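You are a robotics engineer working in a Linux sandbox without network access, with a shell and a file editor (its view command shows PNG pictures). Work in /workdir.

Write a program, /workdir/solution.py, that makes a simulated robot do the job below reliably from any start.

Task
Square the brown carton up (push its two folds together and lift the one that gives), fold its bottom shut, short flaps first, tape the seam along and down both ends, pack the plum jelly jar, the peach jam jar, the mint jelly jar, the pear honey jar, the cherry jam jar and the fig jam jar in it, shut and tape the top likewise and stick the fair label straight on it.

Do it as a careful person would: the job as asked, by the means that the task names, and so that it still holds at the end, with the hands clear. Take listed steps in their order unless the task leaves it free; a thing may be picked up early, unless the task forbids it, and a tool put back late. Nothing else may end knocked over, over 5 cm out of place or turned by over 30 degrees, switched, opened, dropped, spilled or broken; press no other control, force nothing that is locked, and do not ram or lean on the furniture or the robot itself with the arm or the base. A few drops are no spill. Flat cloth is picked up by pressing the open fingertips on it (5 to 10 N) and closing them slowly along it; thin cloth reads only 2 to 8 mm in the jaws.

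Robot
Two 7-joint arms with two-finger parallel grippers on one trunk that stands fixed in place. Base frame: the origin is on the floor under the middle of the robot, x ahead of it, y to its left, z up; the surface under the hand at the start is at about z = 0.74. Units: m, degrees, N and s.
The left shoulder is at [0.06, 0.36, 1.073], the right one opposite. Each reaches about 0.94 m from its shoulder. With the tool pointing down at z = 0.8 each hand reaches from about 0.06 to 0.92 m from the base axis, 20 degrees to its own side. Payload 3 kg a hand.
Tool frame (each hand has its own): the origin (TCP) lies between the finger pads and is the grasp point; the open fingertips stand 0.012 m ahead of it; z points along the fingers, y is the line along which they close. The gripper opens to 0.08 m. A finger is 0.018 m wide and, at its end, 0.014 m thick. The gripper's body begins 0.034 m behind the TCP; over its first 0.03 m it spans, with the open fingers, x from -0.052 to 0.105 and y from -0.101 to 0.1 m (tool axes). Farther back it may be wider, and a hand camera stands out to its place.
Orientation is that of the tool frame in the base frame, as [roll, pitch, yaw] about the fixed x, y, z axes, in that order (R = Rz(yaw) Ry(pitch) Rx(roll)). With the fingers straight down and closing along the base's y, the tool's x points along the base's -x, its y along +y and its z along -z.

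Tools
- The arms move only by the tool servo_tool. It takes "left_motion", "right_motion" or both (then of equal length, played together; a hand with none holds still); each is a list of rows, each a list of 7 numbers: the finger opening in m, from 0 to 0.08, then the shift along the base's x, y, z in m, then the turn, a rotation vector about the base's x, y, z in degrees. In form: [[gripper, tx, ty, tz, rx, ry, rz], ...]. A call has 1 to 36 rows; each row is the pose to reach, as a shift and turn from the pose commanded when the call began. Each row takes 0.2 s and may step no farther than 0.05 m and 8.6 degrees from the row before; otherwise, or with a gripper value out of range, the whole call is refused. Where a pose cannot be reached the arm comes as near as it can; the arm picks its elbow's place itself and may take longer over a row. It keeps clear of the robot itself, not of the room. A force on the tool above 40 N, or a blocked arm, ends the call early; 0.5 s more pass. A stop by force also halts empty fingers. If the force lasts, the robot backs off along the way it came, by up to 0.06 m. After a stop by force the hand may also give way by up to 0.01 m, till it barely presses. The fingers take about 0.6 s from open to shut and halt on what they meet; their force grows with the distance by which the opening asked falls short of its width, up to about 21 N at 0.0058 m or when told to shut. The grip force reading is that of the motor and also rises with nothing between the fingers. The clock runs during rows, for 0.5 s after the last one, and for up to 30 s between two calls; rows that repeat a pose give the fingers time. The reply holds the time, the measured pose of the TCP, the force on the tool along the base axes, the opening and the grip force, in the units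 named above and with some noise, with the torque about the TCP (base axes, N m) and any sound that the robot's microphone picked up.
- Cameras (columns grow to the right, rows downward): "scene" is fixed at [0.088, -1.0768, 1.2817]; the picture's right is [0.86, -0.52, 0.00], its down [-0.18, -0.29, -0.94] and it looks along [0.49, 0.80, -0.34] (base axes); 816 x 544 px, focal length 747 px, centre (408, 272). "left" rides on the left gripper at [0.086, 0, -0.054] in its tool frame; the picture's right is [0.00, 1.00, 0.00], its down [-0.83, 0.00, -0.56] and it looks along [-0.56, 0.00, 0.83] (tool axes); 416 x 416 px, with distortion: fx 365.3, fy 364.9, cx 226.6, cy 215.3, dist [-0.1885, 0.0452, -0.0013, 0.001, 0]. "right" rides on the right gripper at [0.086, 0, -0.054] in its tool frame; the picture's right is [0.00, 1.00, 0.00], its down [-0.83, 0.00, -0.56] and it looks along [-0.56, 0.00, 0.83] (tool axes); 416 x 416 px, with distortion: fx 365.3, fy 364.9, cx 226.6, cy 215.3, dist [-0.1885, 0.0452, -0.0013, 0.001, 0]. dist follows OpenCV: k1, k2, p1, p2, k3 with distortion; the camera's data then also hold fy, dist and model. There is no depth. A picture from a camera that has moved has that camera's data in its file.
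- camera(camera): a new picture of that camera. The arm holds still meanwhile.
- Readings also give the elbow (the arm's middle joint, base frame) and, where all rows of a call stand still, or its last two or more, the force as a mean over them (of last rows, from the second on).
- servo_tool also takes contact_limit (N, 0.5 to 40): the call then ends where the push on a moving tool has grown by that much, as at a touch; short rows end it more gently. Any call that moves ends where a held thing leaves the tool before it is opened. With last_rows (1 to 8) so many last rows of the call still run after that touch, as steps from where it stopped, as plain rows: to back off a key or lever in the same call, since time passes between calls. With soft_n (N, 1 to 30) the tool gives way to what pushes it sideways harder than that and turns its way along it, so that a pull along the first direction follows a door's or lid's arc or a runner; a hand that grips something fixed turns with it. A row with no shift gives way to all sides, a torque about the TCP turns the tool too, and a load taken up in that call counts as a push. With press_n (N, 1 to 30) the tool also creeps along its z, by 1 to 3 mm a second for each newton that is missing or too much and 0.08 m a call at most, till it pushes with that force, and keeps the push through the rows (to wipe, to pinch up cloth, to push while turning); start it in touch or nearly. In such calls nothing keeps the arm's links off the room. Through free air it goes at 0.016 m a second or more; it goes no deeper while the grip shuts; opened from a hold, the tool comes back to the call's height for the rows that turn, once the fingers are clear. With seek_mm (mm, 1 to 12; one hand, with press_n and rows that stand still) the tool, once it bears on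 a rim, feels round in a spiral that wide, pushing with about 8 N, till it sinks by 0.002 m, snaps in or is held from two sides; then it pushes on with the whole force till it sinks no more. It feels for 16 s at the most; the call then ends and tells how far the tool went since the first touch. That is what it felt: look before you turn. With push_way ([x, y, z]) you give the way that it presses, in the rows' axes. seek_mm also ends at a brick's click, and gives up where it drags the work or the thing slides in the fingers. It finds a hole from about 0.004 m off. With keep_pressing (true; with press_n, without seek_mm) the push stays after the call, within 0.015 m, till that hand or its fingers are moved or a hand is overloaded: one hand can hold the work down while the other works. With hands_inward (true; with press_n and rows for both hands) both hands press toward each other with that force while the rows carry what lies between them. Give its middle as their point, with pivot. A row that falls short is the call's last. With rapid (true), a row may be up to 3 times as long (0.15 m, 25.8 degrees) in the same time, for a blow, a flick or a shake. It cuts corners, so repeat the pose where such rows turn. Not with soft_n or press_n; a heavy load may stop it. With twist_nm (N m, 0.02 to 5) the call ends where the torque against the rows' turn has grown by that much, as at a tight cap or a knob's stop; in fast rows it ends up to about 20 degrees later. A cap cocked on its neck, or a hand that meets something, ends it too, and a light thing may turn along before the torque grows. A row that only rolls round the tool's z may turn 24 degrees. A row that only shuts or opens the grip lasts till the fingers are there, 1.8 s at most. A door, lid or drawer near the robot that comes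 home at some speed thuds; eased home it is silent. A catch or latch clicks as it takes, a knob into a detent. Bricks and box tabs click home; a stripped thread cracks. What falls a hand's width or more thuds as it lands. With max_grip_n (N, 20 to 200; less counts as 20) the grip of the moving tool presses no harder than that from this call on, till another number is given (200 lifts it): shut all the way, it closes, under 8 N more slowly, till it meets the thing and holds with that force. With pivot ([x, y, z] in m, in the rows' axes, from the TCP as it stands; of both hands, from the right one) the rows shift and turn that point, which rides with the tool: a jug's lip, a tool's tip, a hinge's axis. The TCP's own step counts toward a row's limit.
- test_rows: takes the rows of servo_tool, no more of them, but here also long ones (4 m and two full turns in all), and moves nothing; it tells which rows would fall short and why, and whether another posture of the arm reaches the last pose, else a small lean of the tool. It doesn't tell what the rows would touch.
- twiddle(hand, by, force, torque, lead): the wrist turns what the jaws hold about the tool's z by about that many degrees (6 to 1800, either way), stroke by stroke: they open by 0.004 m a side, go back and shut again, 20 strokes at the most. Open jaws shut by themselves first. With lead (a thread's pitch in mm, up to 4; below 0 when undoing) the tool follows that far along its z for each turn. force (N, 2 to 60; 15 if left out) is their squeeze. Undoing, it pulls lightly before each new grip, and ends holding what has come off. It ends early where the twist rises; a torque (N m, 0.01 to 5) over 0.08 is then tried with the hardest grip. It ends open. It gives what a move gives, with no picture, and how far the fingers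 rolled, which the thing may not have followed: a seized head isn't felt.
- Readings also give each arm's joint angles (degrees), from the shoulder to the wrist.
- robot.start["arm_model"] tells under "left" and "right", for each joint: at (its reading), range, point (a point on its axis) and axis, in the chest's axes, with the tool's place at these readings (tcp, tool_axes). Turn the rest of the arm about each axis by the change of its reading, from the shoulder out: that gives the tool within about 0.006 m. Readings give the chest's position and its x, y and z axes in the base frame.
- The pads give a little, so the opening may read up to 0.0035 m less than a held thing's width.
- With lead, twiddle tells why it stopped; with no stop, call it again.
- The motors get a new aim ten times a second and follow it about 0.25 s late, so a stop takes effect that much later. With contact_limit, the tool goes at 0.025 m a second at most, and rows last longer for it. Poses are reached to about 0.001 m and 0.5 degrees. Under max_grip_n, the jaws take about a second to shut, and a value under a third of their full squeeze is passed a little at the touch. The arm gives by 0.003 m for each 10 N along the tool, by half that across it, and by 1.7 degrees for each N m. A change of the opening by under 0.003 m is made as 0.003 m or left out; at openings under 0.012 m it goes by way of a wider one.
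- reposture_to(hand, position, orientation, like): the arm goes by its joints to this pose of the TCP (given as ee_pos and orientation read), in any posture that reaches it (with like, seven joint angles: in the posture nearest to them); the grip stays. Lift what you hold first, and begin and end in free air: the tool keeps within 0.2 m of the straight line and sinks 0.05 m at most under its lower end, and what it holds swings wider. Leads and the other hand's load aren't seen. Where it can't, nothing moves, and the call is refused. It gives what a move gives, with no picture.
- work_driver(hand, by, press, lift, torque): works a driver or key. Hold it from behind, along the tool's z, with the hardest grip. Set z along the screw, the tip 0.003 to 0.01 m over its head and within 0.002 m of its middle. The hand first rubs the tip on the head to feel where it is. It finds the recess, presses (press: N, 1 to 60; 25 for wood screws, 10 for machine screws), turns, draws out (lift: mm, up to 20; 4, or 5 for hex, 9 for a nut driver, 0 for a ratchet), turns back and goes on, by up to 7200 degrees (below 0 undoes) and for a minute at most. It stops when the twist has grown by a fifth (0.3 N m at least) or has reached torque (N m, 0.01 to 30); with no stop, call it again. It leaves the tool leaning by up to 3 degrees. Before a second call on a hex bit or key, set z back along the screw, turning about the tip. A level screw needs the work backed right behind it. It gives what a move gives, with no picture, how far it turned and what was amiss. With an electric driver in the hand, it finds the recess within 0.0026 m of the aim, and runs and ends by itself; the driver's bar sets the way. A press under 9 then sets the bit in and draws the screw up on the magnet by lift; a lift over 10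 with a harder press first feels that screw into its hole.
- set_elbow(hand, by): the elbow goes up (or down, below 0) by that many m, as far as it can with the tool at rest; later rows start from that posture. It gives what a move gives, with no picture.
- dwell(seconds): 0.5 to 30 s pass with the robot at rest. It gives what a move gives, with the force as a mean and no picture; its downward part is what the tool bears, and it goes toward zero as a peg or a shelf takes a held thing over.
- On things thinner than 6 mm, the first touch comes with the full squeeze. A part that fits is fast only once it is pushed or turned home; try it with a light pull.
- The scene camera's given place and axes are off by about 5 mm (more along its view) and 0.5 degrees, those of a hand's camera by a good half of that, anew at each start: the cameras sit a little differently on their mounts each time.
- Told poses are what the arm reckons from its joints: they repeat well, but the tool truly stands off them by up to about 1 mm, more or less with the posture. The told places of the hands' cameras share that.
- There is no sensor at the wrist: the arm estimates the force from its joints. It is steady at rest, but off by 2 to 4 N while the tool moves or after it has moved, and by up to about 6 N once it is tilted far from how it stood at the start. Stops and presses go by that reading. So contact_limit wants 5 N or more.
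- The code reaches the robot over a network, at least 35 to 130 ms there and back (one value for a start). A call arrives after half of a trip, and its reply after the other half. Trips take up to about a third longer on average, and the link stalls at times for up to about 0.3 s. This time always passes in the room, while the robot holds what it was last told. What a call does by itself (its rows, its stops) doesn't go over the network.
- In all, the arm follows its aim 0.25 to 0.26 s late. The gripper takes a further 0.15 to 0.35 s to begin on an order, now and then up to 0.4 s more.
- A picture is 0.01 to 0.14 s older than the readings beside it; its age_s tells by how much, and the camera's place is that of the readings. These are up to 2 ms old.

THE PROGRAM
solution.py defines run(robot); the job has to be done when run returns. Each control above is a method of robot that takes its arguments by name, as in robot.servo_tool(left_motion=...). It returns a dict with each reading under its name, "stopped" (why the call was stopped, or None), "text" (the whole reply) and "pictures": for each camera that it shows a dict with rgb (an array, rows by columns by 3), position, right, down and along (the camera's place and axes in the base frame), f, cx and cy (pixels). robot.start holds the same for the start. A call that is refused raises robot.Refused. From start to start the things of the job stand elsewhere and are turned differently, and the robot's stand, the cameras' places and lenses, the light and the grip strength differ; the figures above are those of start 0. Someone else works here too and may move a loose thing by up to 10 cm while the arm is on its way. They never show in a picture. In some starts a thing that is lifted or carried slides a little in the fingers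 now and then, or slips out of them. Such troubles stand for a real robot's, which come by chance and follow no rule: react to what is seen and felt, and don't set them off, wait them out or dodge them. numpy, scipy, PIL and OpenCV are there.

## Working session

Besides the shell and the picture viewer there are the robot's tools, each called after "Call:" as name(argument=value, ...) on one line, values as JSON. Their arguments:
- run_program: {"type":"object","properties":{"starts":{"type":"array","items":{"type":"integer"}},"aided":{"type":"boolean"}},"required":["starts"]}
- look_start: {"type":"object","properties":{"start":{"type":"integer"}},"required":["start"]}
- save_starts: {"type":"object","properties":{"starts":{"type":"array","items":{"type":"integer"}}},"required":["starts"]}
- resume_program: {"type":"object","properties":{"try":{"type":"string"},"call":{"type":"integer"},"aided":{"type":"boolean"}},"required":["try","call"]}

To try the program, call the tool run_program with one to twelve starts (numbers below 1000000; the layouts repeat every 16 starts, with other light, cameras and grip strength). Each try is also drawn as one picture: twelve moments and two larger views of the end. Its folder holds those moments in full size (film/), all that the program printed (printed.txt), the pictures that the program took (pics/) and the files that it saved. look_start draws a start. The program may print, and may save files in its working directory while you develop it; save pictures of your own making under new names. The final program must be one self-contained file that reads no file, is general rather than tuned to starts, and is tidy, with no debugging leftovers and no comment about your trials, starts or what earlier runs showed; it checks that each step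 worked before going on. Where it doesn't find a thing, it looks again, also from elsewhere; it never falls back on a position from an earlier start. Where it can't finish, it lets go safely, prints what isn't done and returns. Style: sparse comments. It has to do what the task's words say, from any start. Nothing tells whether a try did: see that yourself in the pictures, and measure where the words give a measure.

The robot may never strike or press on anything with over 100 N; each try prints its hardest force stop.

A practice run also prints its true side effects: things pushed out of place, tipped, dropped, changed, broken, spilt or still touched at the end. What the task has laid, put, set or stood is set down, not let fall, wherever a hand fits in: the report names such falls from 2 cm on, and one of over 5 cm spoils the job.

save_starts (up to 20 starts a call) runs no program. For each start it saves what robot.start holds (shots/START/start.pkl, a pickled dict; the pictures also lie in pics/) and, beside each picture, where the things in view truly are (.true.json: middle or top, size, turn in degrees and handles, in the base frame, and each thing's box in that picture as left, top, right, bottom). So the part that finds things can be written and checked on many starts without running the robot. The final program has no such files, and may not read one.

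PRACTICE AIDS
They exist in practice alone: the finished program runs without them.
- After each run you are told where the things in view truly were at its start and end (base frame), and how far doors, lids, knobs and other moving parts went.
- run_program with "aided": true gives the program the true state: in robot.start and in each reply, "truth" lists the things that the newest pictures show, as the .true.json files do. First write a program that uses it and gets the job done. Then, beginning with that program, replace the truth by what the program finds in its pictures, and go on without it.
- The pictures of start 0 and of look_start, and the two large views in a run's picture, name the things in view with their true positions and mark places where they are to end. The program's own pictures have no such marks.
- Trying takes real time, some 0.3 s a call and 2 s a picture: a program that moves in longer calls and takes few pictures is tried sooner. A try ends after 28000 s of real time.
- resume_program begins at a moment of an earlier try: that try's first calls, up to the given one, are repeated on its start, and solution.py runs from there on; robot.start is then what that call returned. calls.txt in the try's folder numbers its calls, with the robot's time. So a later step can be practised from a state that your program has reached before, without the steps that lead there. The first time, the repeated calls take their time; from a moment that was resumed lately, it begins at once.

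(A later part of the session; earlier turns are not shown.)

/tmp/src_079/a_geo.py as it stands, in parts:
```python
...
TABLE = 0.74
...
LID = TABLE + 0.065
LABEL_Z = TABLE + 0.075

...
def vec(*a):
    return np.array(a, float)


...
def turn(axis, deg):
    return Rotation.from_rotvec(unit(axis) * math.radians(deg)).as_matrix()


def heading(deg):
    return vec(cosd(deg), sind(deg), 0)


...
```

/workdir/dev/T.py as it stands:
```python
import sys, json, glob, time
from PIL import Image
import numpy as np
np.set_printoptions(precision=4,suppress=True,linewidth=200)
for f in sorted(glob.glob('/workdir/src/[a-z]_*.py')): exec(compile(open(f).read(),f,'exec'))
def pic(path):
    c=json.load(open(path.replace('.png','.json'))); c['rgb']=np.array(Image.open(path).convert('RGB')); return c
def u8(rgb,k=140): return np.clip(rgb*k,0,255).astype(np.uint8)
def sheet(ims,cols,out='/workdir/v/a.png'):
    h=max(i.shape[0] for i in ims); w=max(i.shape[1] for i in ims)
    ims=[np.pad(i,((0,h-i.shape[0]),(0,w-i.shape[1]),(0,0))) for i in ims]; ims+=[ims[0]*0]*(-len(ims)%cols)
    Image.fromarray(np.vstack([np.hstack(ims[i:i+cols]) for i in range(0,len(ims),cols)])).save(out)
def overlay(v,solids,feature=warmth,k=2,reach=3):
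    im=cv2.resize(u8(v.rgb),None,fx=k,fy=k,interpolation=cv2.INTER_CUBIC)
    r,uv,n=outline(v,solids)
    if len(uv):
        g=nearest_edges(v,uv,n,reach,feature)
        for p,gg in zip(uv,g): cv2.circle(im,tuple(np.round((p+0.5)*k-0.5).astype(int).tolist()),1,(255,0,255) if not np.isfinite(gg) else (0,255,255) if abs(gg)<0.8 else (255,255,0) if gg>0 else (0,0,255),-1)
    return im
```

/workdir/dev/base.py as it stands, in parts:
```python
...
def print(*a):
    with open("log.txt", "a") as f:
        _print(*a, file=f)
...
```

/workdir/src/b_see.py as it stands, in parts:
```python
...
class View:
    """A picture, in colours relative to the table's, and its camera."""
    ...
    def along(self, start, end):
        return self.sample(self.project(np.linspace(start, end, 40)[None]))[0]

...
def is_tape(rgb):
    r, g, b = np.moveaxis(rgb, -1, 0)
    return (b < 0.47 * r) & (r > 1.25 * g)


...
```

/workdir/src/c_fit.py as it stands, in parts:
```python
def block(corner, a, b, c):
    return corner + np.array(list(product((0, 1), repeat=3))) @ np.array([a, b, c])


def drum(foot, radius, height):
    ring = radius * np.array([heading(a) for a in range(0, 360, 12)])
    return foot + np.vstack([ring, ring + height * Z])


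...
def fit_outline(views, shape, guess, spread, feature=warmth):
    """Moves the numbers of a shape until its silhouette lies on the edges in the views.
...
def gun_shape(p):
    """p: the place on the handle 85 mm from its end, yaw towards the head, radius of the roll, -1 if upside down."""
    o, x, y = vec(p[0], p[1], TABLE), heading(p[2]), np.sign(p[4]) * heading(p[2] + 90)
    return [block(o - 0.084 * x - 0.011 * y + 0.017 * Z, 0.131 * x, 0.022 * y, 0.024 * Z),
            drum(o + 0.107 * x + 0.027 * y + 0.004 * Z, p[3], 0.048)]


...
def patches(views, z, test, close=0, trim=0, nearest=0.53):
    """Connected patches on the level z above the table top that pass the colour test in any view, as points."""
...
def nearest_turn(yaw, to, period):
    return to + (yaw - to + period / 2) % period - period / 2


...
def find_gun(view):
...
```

```bash
cd /workdir && ls runs/096_start212 runs/096_start212/film && cat runs/096_start212/log.txt | head -40; echo; cat runs/096_start211/log.txt; cat runs/096_start211/printed.txt; tail -45 runs/096_start212/calls.txt; ls runs/096_start212/pics | tail -40
```

```text
runs/096_start212:
calls.txt
film
film.png
log.txt
pics
printed.txt
solution.py

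runs/096_start212/film:
00_0s.png
01_23s.png
02_61s.png
03_87s.png
04_111s.png
05_140s.png
06_195s.png
07_243s.png
08_308s.png
09_387s.png
10_534s.png
11_606s.png
=== flip 64 (0.598, -0.63)
=== recover
  #54 [ 0.723 -0.51   0.933] [ 1. -0.  0.] [-0.07  0.13  0.01] 0.0401 0.0 m67/2 ([0.673, -0.505, 0.767], 64.0, 174) 
  #56 [ 0.6   -0.35   1.158] [ 2. -0. -0.] [ 0.03  0.2  -0.02] 0.08 0.0 m64/4 ([0.672, -0.504, 0.767], 63.0, 174) 
  #58 [ 0.596 -0.612  0.801] [-0. -0. -0.] [ 0.02 -0.1  -0.08] 0.05 0.1 m56/4 ([0.671, -0.504, 0.767], 63.0, 174) 
  #59 [ 0.596 -0.612  0.761] [-0.  0.  1.] [-0.01 -0.13 -0.01] 0.05 0.0 m58/4 ([0.671, -0.505, 0.767], 63.0, 176) 
  #60 [ 0.596 -0.612  0.761] [-1.  1.  1.] [-0.06 -0.12  0.13] 0.022 16.7 m58/4 ([0.671, -0.505, 0.767], 62.0, 176) 
  #61 [ 0.642 -0.523  1.071] [ 1. -0. -4.] [-0.07  0.19  0.  ] 0.022 16.9 m68/4 ([0.669, -0.51, 0.937], 63.0, 102) 
  #62 [ 0.769 -0.575  1.057] [-2.  0. -5.] [ 0.14 -0.14  0.  ] 0.022 17.1 m50/6 ([0.815, -0.592, 0.925], -40.0, 73) 
  #63 [ 0.561 -0.4    0.779] [-1.  0. -0.] [-0.02  0.    0.05] 0.022 16.9 m35/4 ([0.682, -0.48, 0.773], -40.0, 2) 
  #64 [ 0.561 -0.4    0.77 ] [-2.  1.  6.] [-0.37 -0.01 -0.16] 0.022 16.9 m34/6 ([0.682, -0.48, 0.769], -40.0, 1) 
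  #65 [ 0.561 -0.4    0.771] [ 1.  0. -0.] [-0.16 -0.02 -0.07] 0.05 0.0 m35/4 ([0.682, -0.48, 0.769], -40.0, 0) 
  #66 [ 0.58 -0.45  1.1 ] [ 0.  1. -1.] [-0.04  0.08  0.1 ] 0.05 0.1 m54/4 ([0.682, -0.48, 0.769], -40.0, 0) 
  #67 [ 0.6  -0.35  1.16] [ 1. -1. -1.] [0.05 0.05 0.06] 0.08 0.0 m64/4 ([0.682, -0.48, 0.769], -40.0, 0) 
  #69 [ 0.644 -0.468  0.933] [ 1.  1. -0.] [-0.07  0.08  0.06] 0.0441 0.1 m57/4 ([0.682, -0.48, 0.769], -40.0, 0) 
  #71 [ 0.645 -0.469  0.805] [-1. -1. -0.] [-0.02 -0.23  0.01] 0.0401 0.1 m44/6 ([0.682, -0.48, 0.769], -40.0, 0) 
  #72 [ 0.645 -0.468  0.764] [-0. -0.  1.] [0.15 0.11 0.1 ] 0.0401 0.1 m40/6 ([0.682, -0.48, 0.769], -40.0, 0) 
  #73 [ 0.645 -0.468  0.764] [-0. -1.  1.] [0.25 0.13 0.1 ] 0.022 44.7 m40/6 ([0.683, -0.478, 0.769], -40.0, 0) 
  #74 [ 0.645 -0.468  0.914] [-0. -0. -5.] [ 0.21  0.11 -0.19] 0.022 45.2 m47/4 ([0.683, -0.478, 0.918], -40.0, 1) 
  #75 [ 0.724 -0.51   0.798] [-0. -0. -4.] [-0.07  0.22 -0.01] 0.022 45.2 m50/6 ([0.759, -0.493, 0.803], 0.0, 0) 
  #76 [ 0.723 -0.509  0.764] [-1. -0. -4.] [ 0.01  0.12 -0.02] 0.022 44.8 m47/6 ([0.758, -0.493, 0.769], 0.0, 0) 
  #77 [ 0.723 -0.51   0.765] [ 0. -1. -1.] [ 0.11  0.01 -0.04] 0.038 0.1 m47/6 ([0.758, -0.493, 0.769], 0.0, 0) 
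  #78 [ 0.723 -0.51   0.79 ] [ 0. -0. -1.] [0.01 0.11 0.06] 0.038 0.1 m49/6 ([0.758, -0.493, 0.769], 0.0, 0) 
  #79 [ 0.723 -0.51   0.915] [ 0. -2. -1.] [ 0.12 -0.07 -0.03] 0.038 0.0 m61/6 ([0.758, -0.493, 0.769], 0.0, 0) 
RESULT True [0.758, -0.493, 0.769] 0.0 0

trouble: the fingers missed a jar
=== flip 64 (0.598, -0.63)
=== recover
  #79 [ 0.78  -0.517  0.935] [1. 0. 0.] [-0.07 -0.01 -0.01] 0.0399 0.1 m51/4 ([0.675, -0.505, 0.767], 64.0, 176) 
  #81 [ 0.6   -0.351  1.16 ] [ 1.  1. -0.] [-0.19  0.15 -0.11] 0.0799 0.1 m63/4 ([0.672, -0.503, 0.767], 64.0, 174) 
  #83 [ 0.594 -0.614  0.802] [-0.  0. -0.] [-0.04 -0.09 -0.01] 0.0499 0.0 m56/4 ([0.673, -0.505, 0.767], 63.0, 176) 
  #84 [ 0.595 -0.614  0.762] [-1. -1. -0.] [-0.05  0.04  0.02] 0.0499 0.1 m58/4 ([0.671, -0.504, 0.767], 63.0, 175) 
  #85 [ 0.594 -0.614  0.762] [0. 0. 0.] [-0.21  0.13  0.17] 0.022 18.9 m58/4 ([0.672, -0.504, 0.768], 62.0, 177) 
  #86 [ 0.641 -0.526  1.072] [-1. -1. -5.] [-0.06  0.18  0.08] 0.022 19.1 m68/4 ([0.673, -0.503, 0.936], 62.0, 106) 
  #87 [ 0.769 -0.576  1.058] [-1. -1. -5.] [-0.15  0.25  0.11] 0.022 19.2 m51/6 ([0.812, -0.589, 0.921], -41.0, 75) 
  #88 [ 0.56  -0.4    0.781] [ 0. -1. -1.] [-0.14 -0.07  0.14] 0.022 18.6 m36/4 ([0.683, -0.481, 0.773], -40.0, 2) 
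  #89 [ 0.561 -0.4    0.772] [-2. -1.  3.] [-0.17  0.17  0.01] 0.022 19.1 m36/6 ([0.684, -0.48, 0.769], -40.0, 0) 
  #90 [ 0.561 -0.4    0.772] [ 1. -1. -0.] [0.1  0.14 0.17] 0.05 0.2 m36/4 ([0.684, -0.48, 0.769], -40.0, 0) 
  #91 [ 0.58  -0.451  1.101] [ 0. -0. -1.] [ 0.12 -0.02 -0.07] 0.05 0.1 m54/4 ([0.684, -0.48, 0.769], -40.0, 0) 
  #92 [ 0.6   -0.351  1.16 ] [-0.  0. -1.] [ 0.07 -0.13  0.08] 0.08 0.0 m64/4 ([0.684, -0.48, 0.769], -40.0, 0) 
  #94 [ 0.644 -0.469  0.935] [ 0. -1. -2.] [ 0.09 -0.15  0.11] 0.04 0.1 m57/4 ([0.684, -0.48, 0.769], -40.0, 0) 
  #96 [ 0.645 -0.47   0.805] [ 0. -1. -1.] [ 0.08 -0.04  0.25] 0.04 0.2 m45/6 ([0.684, -0.48, 0.769], -40.0, 0) 
  #97 [ 0.646 -0.471  0.764] [ 0. -1. -1.] [-0.07  0.15  0.  ] 0.04 0.0 m41/6 ([0.684, -0.48, 0.769], -40.0, 0) 
  #98 [ 0.645 -0.472  0.764] [ 1. -2.  1.] [-0.22  0.04 -0.03] 0.022 32.1 m41/6 ([0.683, -0.481, 0.769], -41.0, 0) 
  #99 [ 0.645 -0.471  0.913] [ 1. -0. -5.] [-0.07  0.32  0.2 ] 0.022 31.9 m47/4 ([0.683, -0.481, 0.918], -41.0, 1) 
  #100 [ 0.78  -0.516  0.797] [ 0. -2. -5.] [0.12 0.3  0.05] 0.022 31.6 m50/2 ([0.817, -0.506, 0.802], -10.0, 1) 
  #101 [ 0.779 -0.516  0.765] [ 0. -1. -4.] [-0.02  0.25  0.19] 0.022 31.6 m46/2 ([0.817, -0.506, 0.77], -10.0, 0) 
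  #102 [ 0.78  -0.516  0.765] [ 0. -1. -2.] [ 0.1  -0.01  0.16] 0.038 0.2 m46/2 ([0.818, -0.506, 0.769], -10.0, 0) 
  #103 [ 0.78  -0.516  0.79 ] [-1. -1. -2.] [-0.01 -0.13 -0.02] 0.038 0.1 m49/2 ([0.818, -0.506, 0.769], -10.0, 0) 
  #104 [ 0.779 -0.517  0.916] [ 1.  0. -0.] [-0.14  0.03  0.08] 0.038 0.0 m62/2 ([0.818, -0.506, 0.769], -10.0, 0) 
RESULT True [0.818, -0.506, 0.769] -10.0 0
  #425 [ 0.569 -0.25   1.15 ] [ 0. -0.  0.] [-0.15  0.07  0.04] 0.0799 0.1 m58/4 None 
  #428 [ 0.813 -0.168  0.973] [ 1. -3. -1.] [ 0.08  0.09 -0.06] 0.0799 0.1 m46/4 None 
  #429 [ 0.813 -0.168  0.853] [ 0. -1. -2.] [-0.01  0.02 -0.01] 0.0799 0.1 m46/2 None 
  #430 [ 0.711 -0.157  0.892] [ 2. -0.  2.] [-0.18  0.08 -0.09] 0.0451 0.7 m65/2 None 
  #431 [ 0.682 -0.153  0.837] [2. 1. 2.] [-0.11  0.06 -0.09] 0.0451 0.6 m63/2 None 
  #432 [ 0.654 -0.238  1.109] [ 0. -0. -2.] [-0.07  0.09 -0.03] 0.0449 0.1 m72/4 None 
  #434 [ 0.651 -0.258  0.838] [ 1.  0. -1.] [-0.01  0.13 -0.04] 0.0599 0.1 m57/4 None 
  #435 [ 0.669 -0.136  0.867] [-1. -6.  4.] [0.04 0.05 0.11] 0.06 0.5 m63/4 None 
  #438 [ 0.67  -0.131  0.851] [ 0. -4.  6.] [-0.06  0.24  0.01] 0.0599 0.0 m64/4 None 
  #441 [ 0.663 -0.173  0.979] [-0. -2. -1.] [ 0.07  0.15 -0.12] 0.0599 0.0 m61/4 None 
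  #442 [ 0.569 -0.25   1.15 ] [-0. -0. -1.] [-0.02  0.05  0.13] 0.0799 0.0 m59/4 None 
319 545.6 s servo_tool
320 545.7 s camera
321 547.8 s servo_tool
322 547.8 s camera
323 549.7 s servo_tool
324 549.8 s camera
325 551.0 s dwell
326 552.9 s servo_tool
327 553.7 s servo_tool
328 554.8 s dwell
329 557.4 s servo_tool
330 559.3 s servo_tool
331 561.8 s reposture_to
332 562.9 s reposture_to
333 565.7 s servo_tool
334 565.8 s camera
335 565.9 s camera
336 569.3 s servo_tool
337 571.2 s servo_tool
338 573.4 s servo_tool
339 574.6 s servo_tool
340 575.8 s servo_tool
341 577.6 s servo_tool
342 580.3 s servo_tool
343 580.4 s camera
344 582.5 s servo_tool
345 582.6 s camera
346 584.3 s servo_tool
347 584.4 s camera
348 586.9 s servo_tool
349 587.0 s camera
350 589.6 s servo_tool
351 589.7 s camera
352 591.8 s servo_tool
353 591.8 s camera
354 593.7 s servo_tool
355 593.8 s camera
356 595.0 s dwell
357 596.9 s servo_tool
358 597.7 s servo_tool
359 598.8 s dwell
360 600.8 s servo_tool
361 602.0 s servo_tool
362 604.6 s reposture_to
363 605.7 s reposture_to
336_right.json
336_right.png
338_right.json
338_right.png
348_left.json
348_left.png
349_right.json
349_right.png
358_right.json
358_right.png
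360_right.json
360_right.png
362_right.json
362_right.png
364_right.json
364_right.png
366_right.json
366_right.png
368_right.json
368_right.png
370_right.json
370_right.png
381_left.json
381_left.png
382_right.json
382_right.png
390_right.json
390_right.png
392_right.json
392_right.png
394_right.json
394_right.png
396_right.json
396_right.png
398_right.json
398_right.png
401_right.json
401_right.png
403_right.json
403_right.png
```

View /workdir/runs/096_start212/film.png

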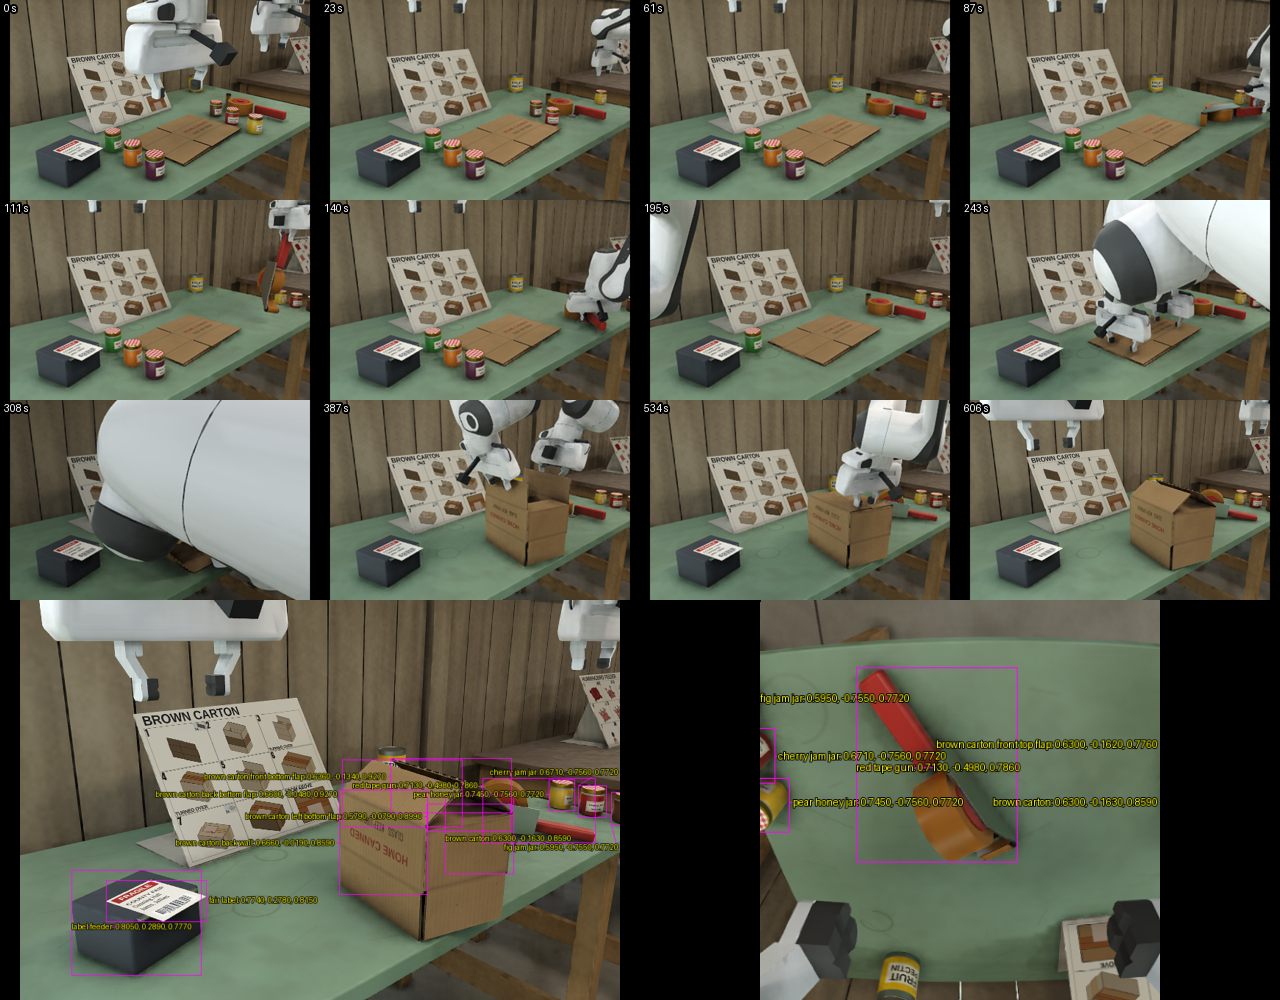

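```bash
cd /workdir && grep -n "gun" src/c_fit.py src/b_see.py | head -30; sed -n '/^def gun_shape/,/^def feeder_shape/p' src/c_fit.py; sed -n '/^def find_gun/,/^def [a-z_]*label/p' src/c_fit.py; sed -n 1,130p src/c_fit.py
```

```text
src/c_fit.py:118:def gun_shape(p):
src/c_fit.py:190:def find_gun(view):
src/c_fit.py:205:    return best_fit([view], gun_shape, guesses, (0.02, 0.02, 8, 0.003, 0.01), 0.5)
src/b_see.py:73:    """Above zero on card, tape and the gun, below zero on the table."""
def gun_shape(p):
    """p: the place on the handle 85 mm from its end, yaw towards the head, radius of the roll, -1 if upside down."""
    o, x, y = vec(p[0], p[1], TABLE), heading(p[2]), np.sign(p[4]) * heading(p[2] + 90)
    return [block(o - 0.084 * x - 0.011 * y + 0.017 * Z, 0.131 * x, 0.022 * y, 0.024 * Z),
            drum(o + 0.107 * x + 0.027 * y + 0.004 * Z, p[3], 0.048)]


def label_shape(p, z=LABEL_Z):
    u, v = heading(p[2]), heading(p[2] + 90)
    return [block(vec(p[0], p[1], z) - 0.05 * u - 0.038 * v, 0.1 * u, 0.076 * v, 0.0002 * Z)]


def held_label_shape(p, hand):
    """p: its end's place along and across the fingers, its turn between them, its droop."""
    R = hand[1] @ turn(Y, p[2])
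    bend = hand[0] + hand[1] @ vec(p[1], 0, p[0]) + R @ vec(-0.038, 0, 0.025)
    return [block(bend, 0.076 * R[:, 0], R @ way, 0.0002 * R[:, 1]) for way in (-0.025 * Z, 0.075 * turn(X, p[3]) @ Z)]


def fallen_shape(p):
    """p: middle of a jar that lies on its side, yaw towards its lid."""
    return [vec(p[0], p[1], TABLE + 0.026) + drum(-0.032 * Z, 0.025, 0.064) @ tool(heading(p[2]), Z).T]


def feeder_shape(p):
def find_gun(view):
    hubs = [p.mean(0) for p in patches([view], TABLE + 0.055, is_red, 0.004, 0.024)]
    bars = [bounds(p) for p in patches([view], TABLE + 0.04, is_red, 0.004, 0.007)]
    guesses = []
    for middle, long, _, axis in (bar for bar in bars if bar[1] > 0.08 and bar[2] < 0.05):
        for hub in (hub for hub in hubs if 0.09 < apart(hub, middle) < 0.16):
            yaw = math.degrees(math.atan2(*(hub - middle)[::-1])) - 12
            guesses.append([*(hub - 0.11 * heading(yaw + 14)[:2]), yaw, 0.054, 1])
        # Upside down, a grey plate hides most of the roll.
        for yaw in (axis, axis + 180):
            x, y = heading(yaw), heading(yaw + 90)
            o = vec(*middle, TABLE + 0.05) + (long / 2 - 0.033) * x
            plate, roll = (view.along(o + 0.085 * x - s * y, o + 0.125 * x - s * y) for s in (0.01, 0.066))
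            if np.median(unlike(plate, GREY)) < 0.04 and np.median(warmth(roll)) > 0.1:
                guesses.append([*o[:2], nearest_turn(yaw, 0, 360), 0.054, -1])
    return best_fit([view], gun_shape, guesses, (0.02, 0.02, 8, 0.003, 0.01), 0.5)


def find_label(view, z=LABEL_Z):


def block(corner, a, b, c):
    return corner + np.array(list(product((0, 1), repeat=3))) @ np.array([a, b, c])


def drum(foot, radius, height):
    ring = radius * np.array([heading(a) for a in range(0, 360, 12)])
    return foot + np.vstack([ring, ring + height * Z])


def outline(view, solids):
    """Points on the silhouette of convex solids, as weights of their corners, with pixel and outward normal."""
    corners = np.vstack(solids)
    pixels = view.project(corners).astype(np.float32)
    mask = np.zeros(view.rgb.shape[:2], np.uint8)
    rims, normals, first = [], [], 0
    for solid in solids:
        hull = first + cv2.convexHull(pixels[first:first + len(solid)], returnPoints=False).ravel()
        first += len(solid)
        ring = []
        for i, j in zip(hull, np.roll(hull, -1)):
            count = max(1, round(np.linalg.norm(corners[i] - corners[j]) / 0.005))
            weights = np.zeros((count + 1, len(corners)))
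            weights[:, j] = np.linspace(0, 1, count + 1)
            weights[:, i] += 1 - weights[:, j]
            uv = view.project(weights @ corners)
            ring.append(uv)
            along = np.diff(uv, axis=0)
            rims.append((weights[1:] + weights[:-1]) / 2)
            normals.append(along[:, ::-1] * (1, -1) / (np.linalg.norm(along, axis=1)[:, None] + 1e-9))
        cv2.fillPoly(mask, [np.round(np.clip(np.vstack(ring), -2000, 2000) * 16).astype(np.int32)], 1, shift=4)
    rims, normals = np.vstack(rims), np.vstack(normals)
    uv = view.project(rims @ corners)
    free = view.shows(uv, 6)
    for out in (2, 5):
        free &= cv2.remap(mask, (uv + out * normals).astype(np.float32)[None], None, cv2.INTER_NEAREST)[0] == 0
    return rims[free], uv[free], normals[free]


def nearest_edges(view, uv, normals, reach, feature):
    """Pixels along each normal to the nearest place where the feature drops below zero; NaN where it doesn't."""
    offsets = np.arange(-reach - 4, reach + 4.1, 0.5)
    at = uv[:, None] + offsets[:, None] * normals[:, None]
    value = np.where(view.shows(at), feature(view.sample(at)), np.nan)
    drop = value[:, :-4] - value[:, 4:]
    peak = (drop[:, 6:-6] >= drop[:, 5:-7]) & (drop[:, 6:-6] > drop[:, 7:-5]) & (drop[:, 6:-6] > 0.04)
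    peak &= (value[:, 3:-13] > 0.02) & (value[:, 13:-3] < -0.03)
    rows = np.arange(len(uv))
    best = np.where(peak, np.abs(offsets[8:-8]) - 12 * np.minimum(drop[:, 6:-6], 0.3), np.inf).argmin(1)
    a, b, c = (drop[rows, best + k] for k in (5, 6, 7))
    return np.where(peak[rows, best], offsets[8:-8][best] + 0.25 * (a - c) / (a - 2 * b + c - 1e-9), np.nan)


def fit_outline(views, shape, guess, spread, feature=warmth):
    """Moves the numbers of a shape until its silhouette lies on the edges in the views.

    Returns them with the share of the silhouette that found an edge, and their uncertainty."""
    guess, spread = np.array(guess, float), np.array(spread, float)
    now = guess.copy()
    for reach in (28, 20, 14, 9, 6, 4, 3, 3):
        solids = shape(now)
        nudged = [np.vstack(shape(now + 0.01 * step)) for step in np.diag(spread)]
        slopes, gaps = [np.zeros((0, len(now)))], [[]]
        for view in views:
            rims, uv, normals = outline(view, solids)
            if len(uv):
                gaps.append(nearest_edges(view, uv, normals, reach, feature))
                slopes.append(np.array([((view.project(rims @ c) - uv) * normals).sum(1) / 0.01 for c in nudged]).T)
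        gaps, slopes = np.concatenate(gaps), np.vstack(slopes)
        found = np.isfinite(gaps)
        gap, slope, move = gaps[found], slopes[found], np.zeros(len(now))
        for scale in (reach, reach / 2, reach / 4, reach / 4):
            weight = 0.3 / (1 + ((gap - slope @ move) / scale) ** 2) ** 2
            normal = slope.T * weight @ slope + np.eye(len(now))
            move = np.linalg.solve(normal, slope.T * weight @ gap + (guess - now) / spread)
        now += move * spread
    share = (np.abs(gap - slope @ move) < 1.5).sum() / max(len(gaps), 30)
    return now, share, np.sqrt(np.diag(np.linalg.inv(normal))) * spread


def tube(centre, l, n, h, corner, upper, lower):
    """Walls and flaps of the carton; flap angles in the order +l, -l, +n, -n, with 0 in line with the wall."""
    e = l * cosd(corner) + n * sind(corner)
    across = l * sind(corner) - n * cosd(corner)
    solids = []
    for k, (middle, out, along, half) in enumerate((
            (l * LONG / 2, across, e * SHORT, HIGH / 2 - 0.004), (-l * LONG / 2, -across, e * SHORT, HIGH / 2 - 0.004),
            (e * SHORT / 2, n, l * LONG, HIGH / 2), (-e * SHORT / 2, -n, l * LONG, HIGH / 2))):
        solids.append(block(centre + middle - along / 2 - h * half, along, out * BOARD, 2 * half * h))
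        width = along - 0.007 * unit(along)
        for way, angle in ((h, upper[k]), (-h, lower[k])):
            face = out * cosd(angle) + way * sind(angle)
            hinge = centre + middle + out * BOARD / 2 + way * half
            reach = FLAP * (way * cosd(angle) - out * sind(angle))
            solids.append(block(hinge - width / 2 - face * BOARD / 2, width, face * BOARD, reach))
    return solids


def lying_shape(p):
    """p: middle of the wall on the table, yaw of the way from the left fold to the right one, corner angle."""
    l = heading(p[2])
    centre = vec(p[0], p[1], TABLE + BOARD) + SHORT / 2 * (l * cosd(p[3]) + Z * sind(p[3]))
    return tube(centre, l, Z, np.cross(l, Z), p[3], np.zeros(4), np.zeros(4))


def standing_shape(p, upright=False):
    """p: middle, yaw along the seam, corner angle, angles of the four upper flaps."""
    centre = vec(p[0], p[1], rim_height(upright) - HIGH / 2)
    flaps = np.where(p[4:] > 80, 90, p[4:])
    return tube(centre, heading(p[2]), heading(p[2] + 90), Z, p[3], flaps, np.full(4, 90 * upright))


def rim_height(upright):
    return TABLE + HIGH + (BOARD / 2 if upright else FLAP)


def gun_shape(p):
    """p: the place on the handle 85 mm from its end, yaw towards the head, radius of the roll, -1 if upside down."""
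    o, x, y = vec(p[0], p[1], TABLE), heading(p[2]), np.sign(p[4]) * heading(p[2] + 90)
    return [block(o - 0.084 * x - 0.011 * y + 0.017 * Z, 0.131 * x, 0.022 * y, 0.024 * Z),
            drum(o + 0.107 * x + 0.027 * y + 0.004 * Z, p[3], 0.048)]


def label_shape(p, z=LABEL_Z):
    u, v = heading(p[2]), heading(p[2] + 90)
    return [block(vec(p[0], p[1], z) - 0.05 * u - 0.038 * v, 0.1 * u, 0.076 * v, 0.0002 * Z)]


def held_label_shape(p, hand):
```

```bash
cd /workdir && python - <<'E'
exec(open('dev/T.py').read())
fs=sorted(glob.glob('runs/096_start212/pics/*_right.png'),key=lambda f:int(f.split('/')[-1].split('_')[0]))
print([f.split('/')[-1][:3] for f in fs][-32:])
sheet([cv2.resize(pic(f)['rgb'],None,fx=1.3,fy=1.3) for f in fs[-6:]],3)
E
cat dev/gunh.py | head -40
```

```text
['284', '292', '295', '297', '299', '301', '303', '305', '317', '325', '327', '329', '331', '333', '336', '338', '349', '358', '360', '362', '364', '366', '368', '370', '382', '390', '392', '394', '396', '398', '401', '403']
ROLLER_G = vec(0.208, -0.034, 0.0)
GRIP_G = vec(0.033, 0.0, -0.004)
def gunR(t, beta):
    gx = -(Z*cosd(beta) + t*sind(beta)); gz = np.cross(Z, t)
    return np.column_stack([gx, np.cross(gz, gx), gz])
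def gun(c, t, beta):
    G = gunR(t, beta)
    return (np.asarray(c, float) + G @ (GRIP_G - ROLLER_G), G @ turn(Y, -16) @ DOWN)
def showt(b, tag, h='right'):
    L = b.last
    g = [t for t in L.get('truth', []) if 'gun' in t['name']]
    p, R = b.pose(h); pc, Rc = b.cmd[h]
    print(tag, 'dp', np.round((p-pc)*1000,1), 'dR', np.round(Rot.from_matrix(R@Rc.T).as_rotvec(degrees=True),1), 'F', L[h+'_ft_force'], 'T', L[h+'_ft_torque'], 'op', L[h+'_opening'], L[h+'_finger_force'], g and (np.round(R.T@(vec(*g[0]['centre'])-p),4), g[0]['yaw'], g[0]['tilt']))
```

View /workdir/v/a.png

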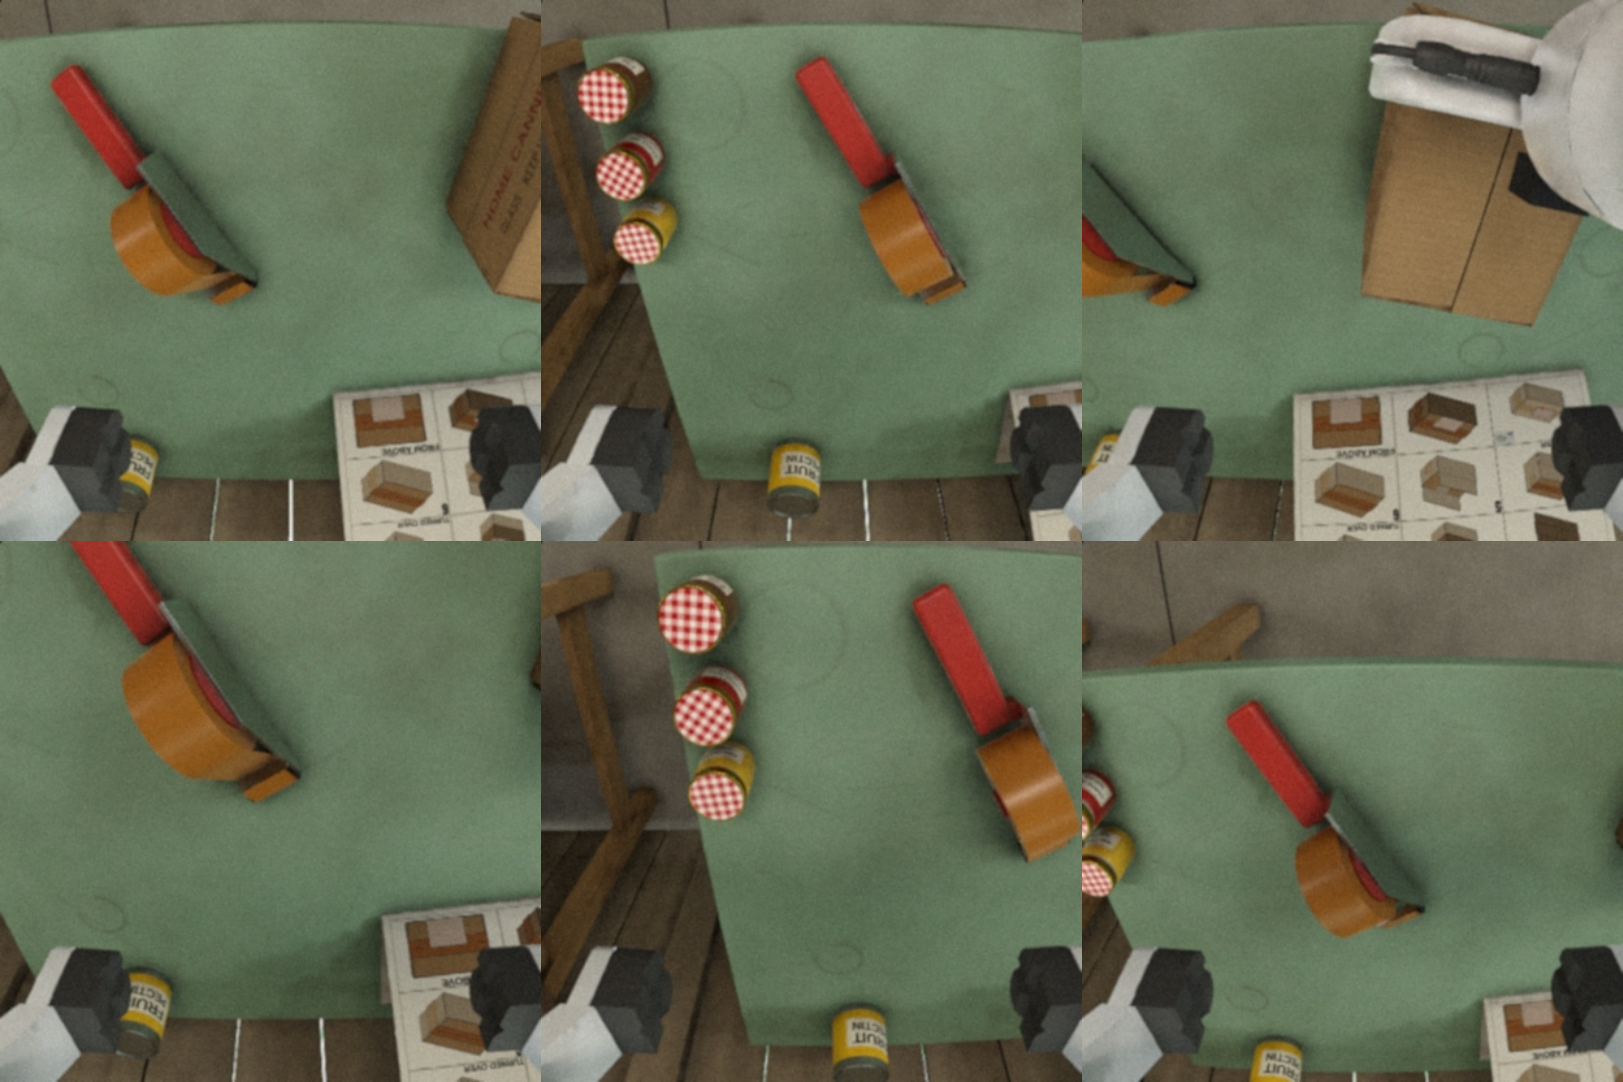

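```bash
cd /workdir && cp -r src keep/src_096 && python - <<'E'
p='src/c_fit.py'; s=open(p).read()
a=s.index('def gun_shape(p):'); b=s.index('def label_shape')
s=s[:a]+'''def gun_shape(p):
    """p: the place on the handle 85 mm from its end, yaw towards the head, radius of the roll, way up."""
    o, x, left = vec(p[0], p[1], TABLE), heading(p[2]), heading(p[2] + 90)
    axes = np.array([x, round(p[4]) * left, Z])
    if round(p[4]) == ON_EDGE:
        o, axes = o + 0.021 * Z + 0.029 * left, np.array([x, Z, -left]) @ turn(left, 7)
    return [o + block(vec(-0.084, -0.011, 0.017), 0.131 * X, 0.022 * Y, 0.024 * Z) @ axes,
            o + drum(vec(0.107, 0.027, 0.004), p[3], 0.048) @ axes]


'''+s[b:]
s=s.replace("yaw, 0.054, 1])","yaw, 0.054, RIGHT_WAY])")
s=s.replace('''                guesses.append([*o[:2], nearest_turn(yaw, 0, 360), 0.054, -1])
''','''                guesses.append([*o[:2], nearest_turn(yaw, 0, 360), 0.054, UPSIDE_DOWN])
            elif not hubs and is_tape(view.along(o + 0.08 * x + 0.06 * Z, o + 0.12 * x + 0.06 * Z)).mean() > 0.7:
                guesses.append([*o[:2], nearest_turn(yaw, 0, 360), 0.054, ON_EDGE])
''')
open(p,'w').write(s)
print(s[:400])
E
sed -i 's/^LABEL_Z = TABLE + 0.075$/LABEL_Z = TABLE + 0.075\n# How the tape gun may rest on the table.\nRIGHT_WAY, ON_EDGE, UPSIDE_DOWN = 1, 0, -1/' src/a_geo.py
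cat > dev/tedge.py <<'E'
exec(open('/workdir/dev/T.py').read())
import os
num=lambda f:int(os.path.basename(f).split('_')[0])
fs=sorted(glob.glob('runs/096_start212/pics/*_right.png'),key=num)
g=View(pic(fs[1])).gain; ims=[]
for f in fs[-7:]:
    v=View(pic(f),g); r=find_gun(v)
    print(num(f),r, None if r is None else round(fit_outline([v],gun_shape,r,(0.02, 0.02, 8, 0.003, 0.01))[1],2))
    ims.append(overlay(v,gun_shape(r),k=1) if r is not None else u8(v.rgb))
sheet(ims,4)
E
python dev/tedge.py; grep -n "" runs/096_start212/calls.txt | sed -n 240,290p | cut -d: -f2
```

```text
def block(corner, a, b, c):
    return corner + np.array(list(product((0, 1), repeat=3))) @ np.array([a, b, c])


def drum(foot, radius, height):
    ring = radius * np.array([heading(a) for a in range(0, 360, 12)])
    return foot + np.vstack([ring, ring + height * Z])


def outline(view, solids):
    """Points on the silhouette of convex solids, as weights of their corners, with pixel and outw
390 None None
392 None None
394 None None
396 None None
398 None None
401 None None
403 [ 0.6553 -0.5322 31.7815  0.0535  0.    ] 0.53
240 441.6 s servo_tool
241 441.7 s camera
242 441.8 s camera
243 444.2 s servo_tool
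244 445.4 s servo_tool
245 446.8 s servo_tool
246 448.0 s servo_tool
247 449.2 s servo_tool
248 451.0 s servo_tool
249 452.9 s servo_tool
250 453.0 s camera
251 455.1 s servo_tool
252 455.2 s camera
253 457.0 s servo_tool
254 457.1 s camera
255 459.6 s servo_tool
256 459.7 s camera
257 461.5 s servo_tool
258 461.6 s camera
259 464.3 s servo_tool
260 464.4 s camera
261 466.8 s servo_tool
262 466.9 s camera
263 468.1 s dwell
264 469.3 s servo_tool
265 470.1 s servo_tool
266 471.2 s dwell
267 473.2 s servo_tool
268 474.4 s servo_tool
269 476.9 s reposture_to
270 478.0 s reposture_to
271 480.0 s servo_tool
272 480.1 s camera
273 480.2 s camera
274 483.6 s servo_tool
275 484.8 s servo_tool
276 486.2 s servo_tool
277 487.4 s servo_tool
278 488.6 s servo_tool
279 490.4 s servo_tool
280 493.0 s servo_tool
281 493.0 s camera
282 495.1 s servo_tool
283 495.2 s camera
284 497.6 s servo_tool
285 497.7 s camera
286 501.0 s servo_tool
287 501.1 s camera
288 503.7 s servo_tool
289 503.8 s camera
290 506.4 s servo_tool
```

View /workdir/v/a.png

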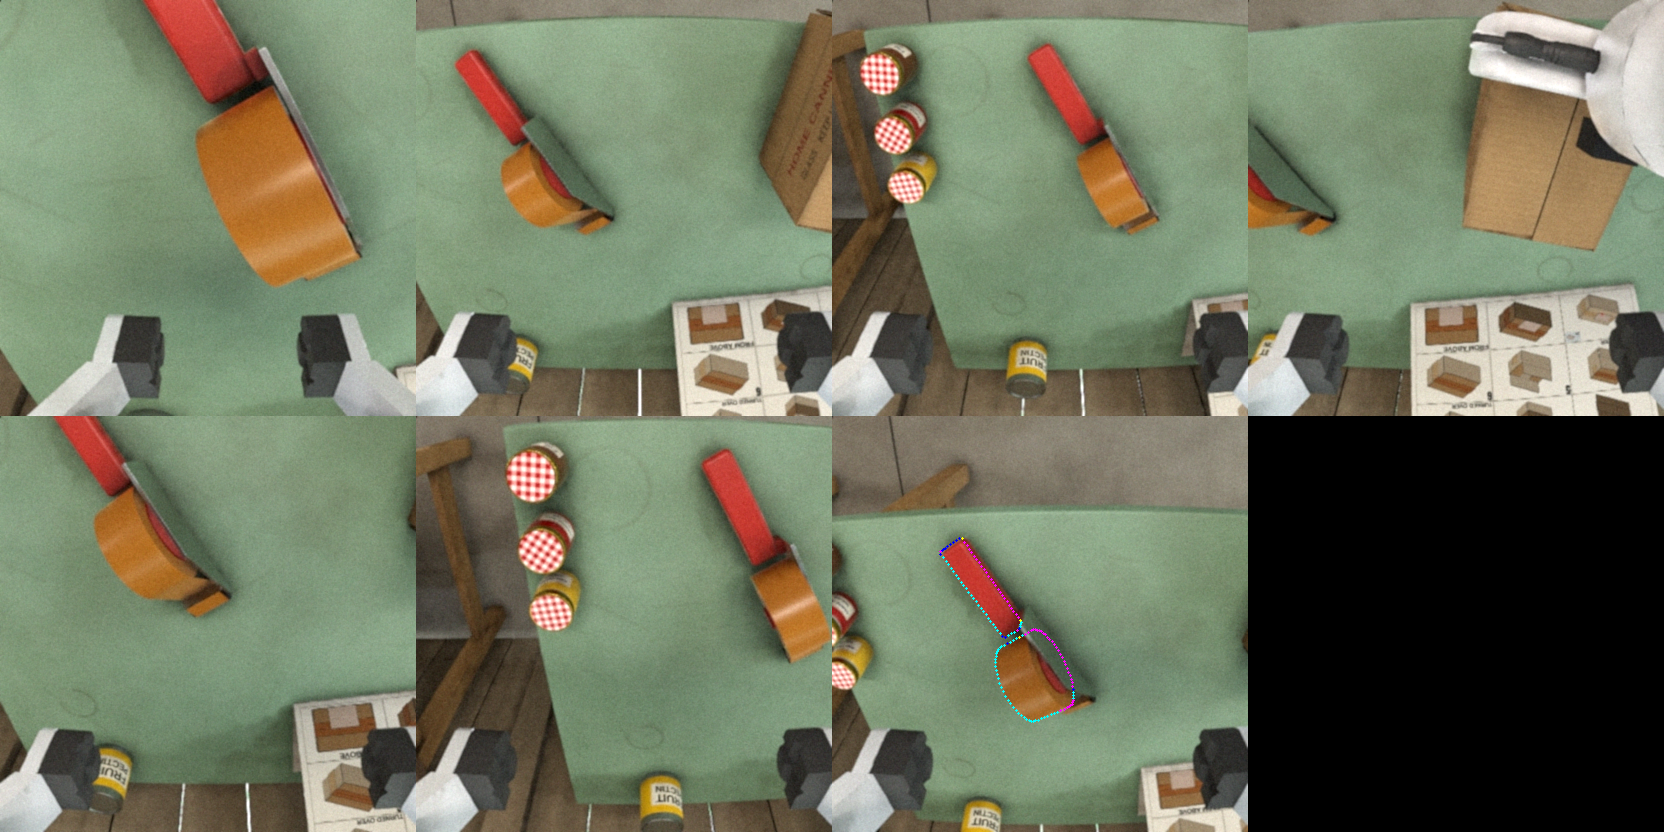

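```bash
cd /workdir && cat > dev/tedge2.py <<'E'
exec(open('/workdir/dev/T.py').read())
import os
num=lambda f:int(os.path.basename(f).split('_')[0])
fs=sorted(glob.glob('runs/096_start212/pics/*_right.png'),key=num)
g=View(pic(fs[1])).gain; ims=[]
def best_fit(views, shape, guesses, spread, least, feature=warmth):
    fits=[fit_outline(views, shape, q, spread, feature) for q in guesses]
    for q,f in zip(guesses,fits): print('   guess',np.array(q),'->',f[0],round(f[1],2))
    return max(fits,key=lambda f:f[1])[0] if fits else None
for f in fs[-7:]:
    v=View(pic(f),g); print(num(f),[np.round(np.r_[b[0],b[1:]],3) for b in map(bounds,patches([v], TABLE + 0.04, is_red, 0.004, 0.007))],len(patches([v], TABLE + 0.055, is_red, 0.004, 0.024)))
    r=find_gun(v)
    ims.append(overlay(v,gun_shape(r),k=1) if r is not None else u8(v.rgb))
sheet(ims,4)
E
python dev/tedge2.py; sed -n '/^def patches/,/^def lid_c/p' src/b_see.py src/c_fit.py | head -50
```

```text
390 [array([ 0.666, -0.523,  0.06 ,  0.033, 35.538])] 0
392 [array([ 0.636, -0.531,  0.122,  0.036, 28.611]), array([  0.758,  -0.466,   0.011,   0.011, 135.   ])] 0
   guess [ 0.6604 -0.5173 28.6106  0.054   0.    ] -> [ 0.6569 -0.532  31.877   0.054   0.    ] 0.44
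394 [array([ 0.636, -0.54 ,  0.127,  0.034, 33.366])] 0
   guess [ 0.6615 -0.5236 33.3664  0.054   0.    ] -> [ 0.6649 -0.5286 32.6102  0.0618  0.    ] 0.45
396 [array([ 0.756, -0.486,  0.046,  0.021, 24.775])] 0
398 [array([ 0.654, -0.525,  0.087,  0.034, 28.811])] 0
   guess [ 0.6628 -0.52   28.8108  0.054   0.    ] -> [ 0.6572 -0.533  32.0261  0.0537  0.    ] 0.48
401 [array([ 0.636, -0.545,  0.129,  0.036, 36.027])] 0
   guess [ 0.6617 -0.526  36.0274  0.054   0.    ] -> [ 0.6561 -0.5279 29.062   0.0553  0.    ] 0.5
403 [array([ 0.631, -0.534,  0.128,  0.036, 29.745]), array([  0.674,  -0.728,   0.011,   0.011, 135.   ])] 0
   guess [ 0.6579 -0.5183 29.7447  0.054   0.    ] -> [ 0.6553 -0.5322 31.7815  0.0535  0.    ] 0.53
def patches(views, z, test, close=0, trim=0, nearest=0.53):
    """Connected patches on the level z above the table top that pass the colour test in any view, as points."""
    step, corner = 0.002, vec(nearest, -0.8, z)
    mask = np.any([test(view.plan(corner, (0.55, 1.4), step)) for view in views], 0).astype(np.uint8)
    mask = cv2.morphologyEx(mask, cv2.MORPH_CLOSE, disc(close / step))
    mask = cv2.morphologyEx(mask, cv2.MORPH_OPEN, disc(trim / step))
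    count, names = cv2.connectedComponents(mask)
    return [corner[:2] + step * np.argwhere(names == name) for name in range(1, count)]


def bounds(points):
    """Middle, long side, short side and yaw of the long side of the smallest rectangle round the points."""
    middle, (a, b), yaw = cv2.minAreaRect(points.astype(np.float32))
    return vec(*middle), max(a, b), min(a, b), yaw if a > b else yaw + 90


def nearest_turn(yaw, to, period):
    return to + (yaw - to + period / 2) % period - period / 2


def best_fit(views, shape, guesses, spread, least, feature=warmth):
    """The first guess is the expected one; another has to fit clearly better."""
    fits = [fit_outline(views, shape, guess, spread, feature) for guess in guesses]
    numbers, share, _ = max(fits, key=lambda fit: fit[1] + 0.06 * (fit is fits[0]), default=(None, 0, None))
    return numbers if share >= least else None


def find_gun(view):
    hubs = [p.mean(0) for p in patches([view], TABLE + 0.055, is_red, 0.004, 0.024)]
    bars = [bounds(p) for p in patches([view], TABLE + 0.04, is_red, 0.004, 0.007)]
    guesses = []
    for middle, long, _, axis in (bar for bar in bars if bar[1] > 0.08 and bar[2] < 0.05):
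        for hub in (hub for hub in hubs if 0.09 < apart(hub, middle) < 0.16):
            yaw = math.degrees(math.atan2(*(hub - middle)[::-1])) - 12
            guesses.append([*(hub - 0.11 * heading(yaw + 14)[:2]), yaw, 0.054, RIGHT_WAY])
        # Upside down, a grey plate hides most of the roll.
        for yaw in (axis, axis + 180):
            x, y = heading(yaw), heading(yaw + 90)
            o = vec(*middle, TABLE + 0.05) + (long / 2 - 0.033) * x
            plate, roll = (view.along(o + 0.085 * x - s * y, o + 0.125 * x - s * y) for s in (0.01, 0.066))
            if np.median(unlike(plate, GREY)) < 0.04 and np.median(warmth(roll)) > 0.1:
                guesses.append([*o[:2], nearest_turn(yaw, 0, 360), 0.054, UPSIDE_DOWN])
            elif not hubs and is_tape(view.along(o + 0.08 * x + 0.06 * Z, o + 0.12 * x + 0.06 * Z)).mean() > 0.7:
                guesses.append([*o[:2], nearest_turn(yaw, 0, 360), 0.054, ON_EDGE])
    return best_fit([view], gun_shape, guesses, (0.02, 0.02, 8, 0.003, 0.01), 0.5)


def find_label(view, z=LABEL_Z):
    guesses = []
    for patch in patches([view], z, lambda rgb: whiteness(rgb) > 0, 0.012, 0.028):
```

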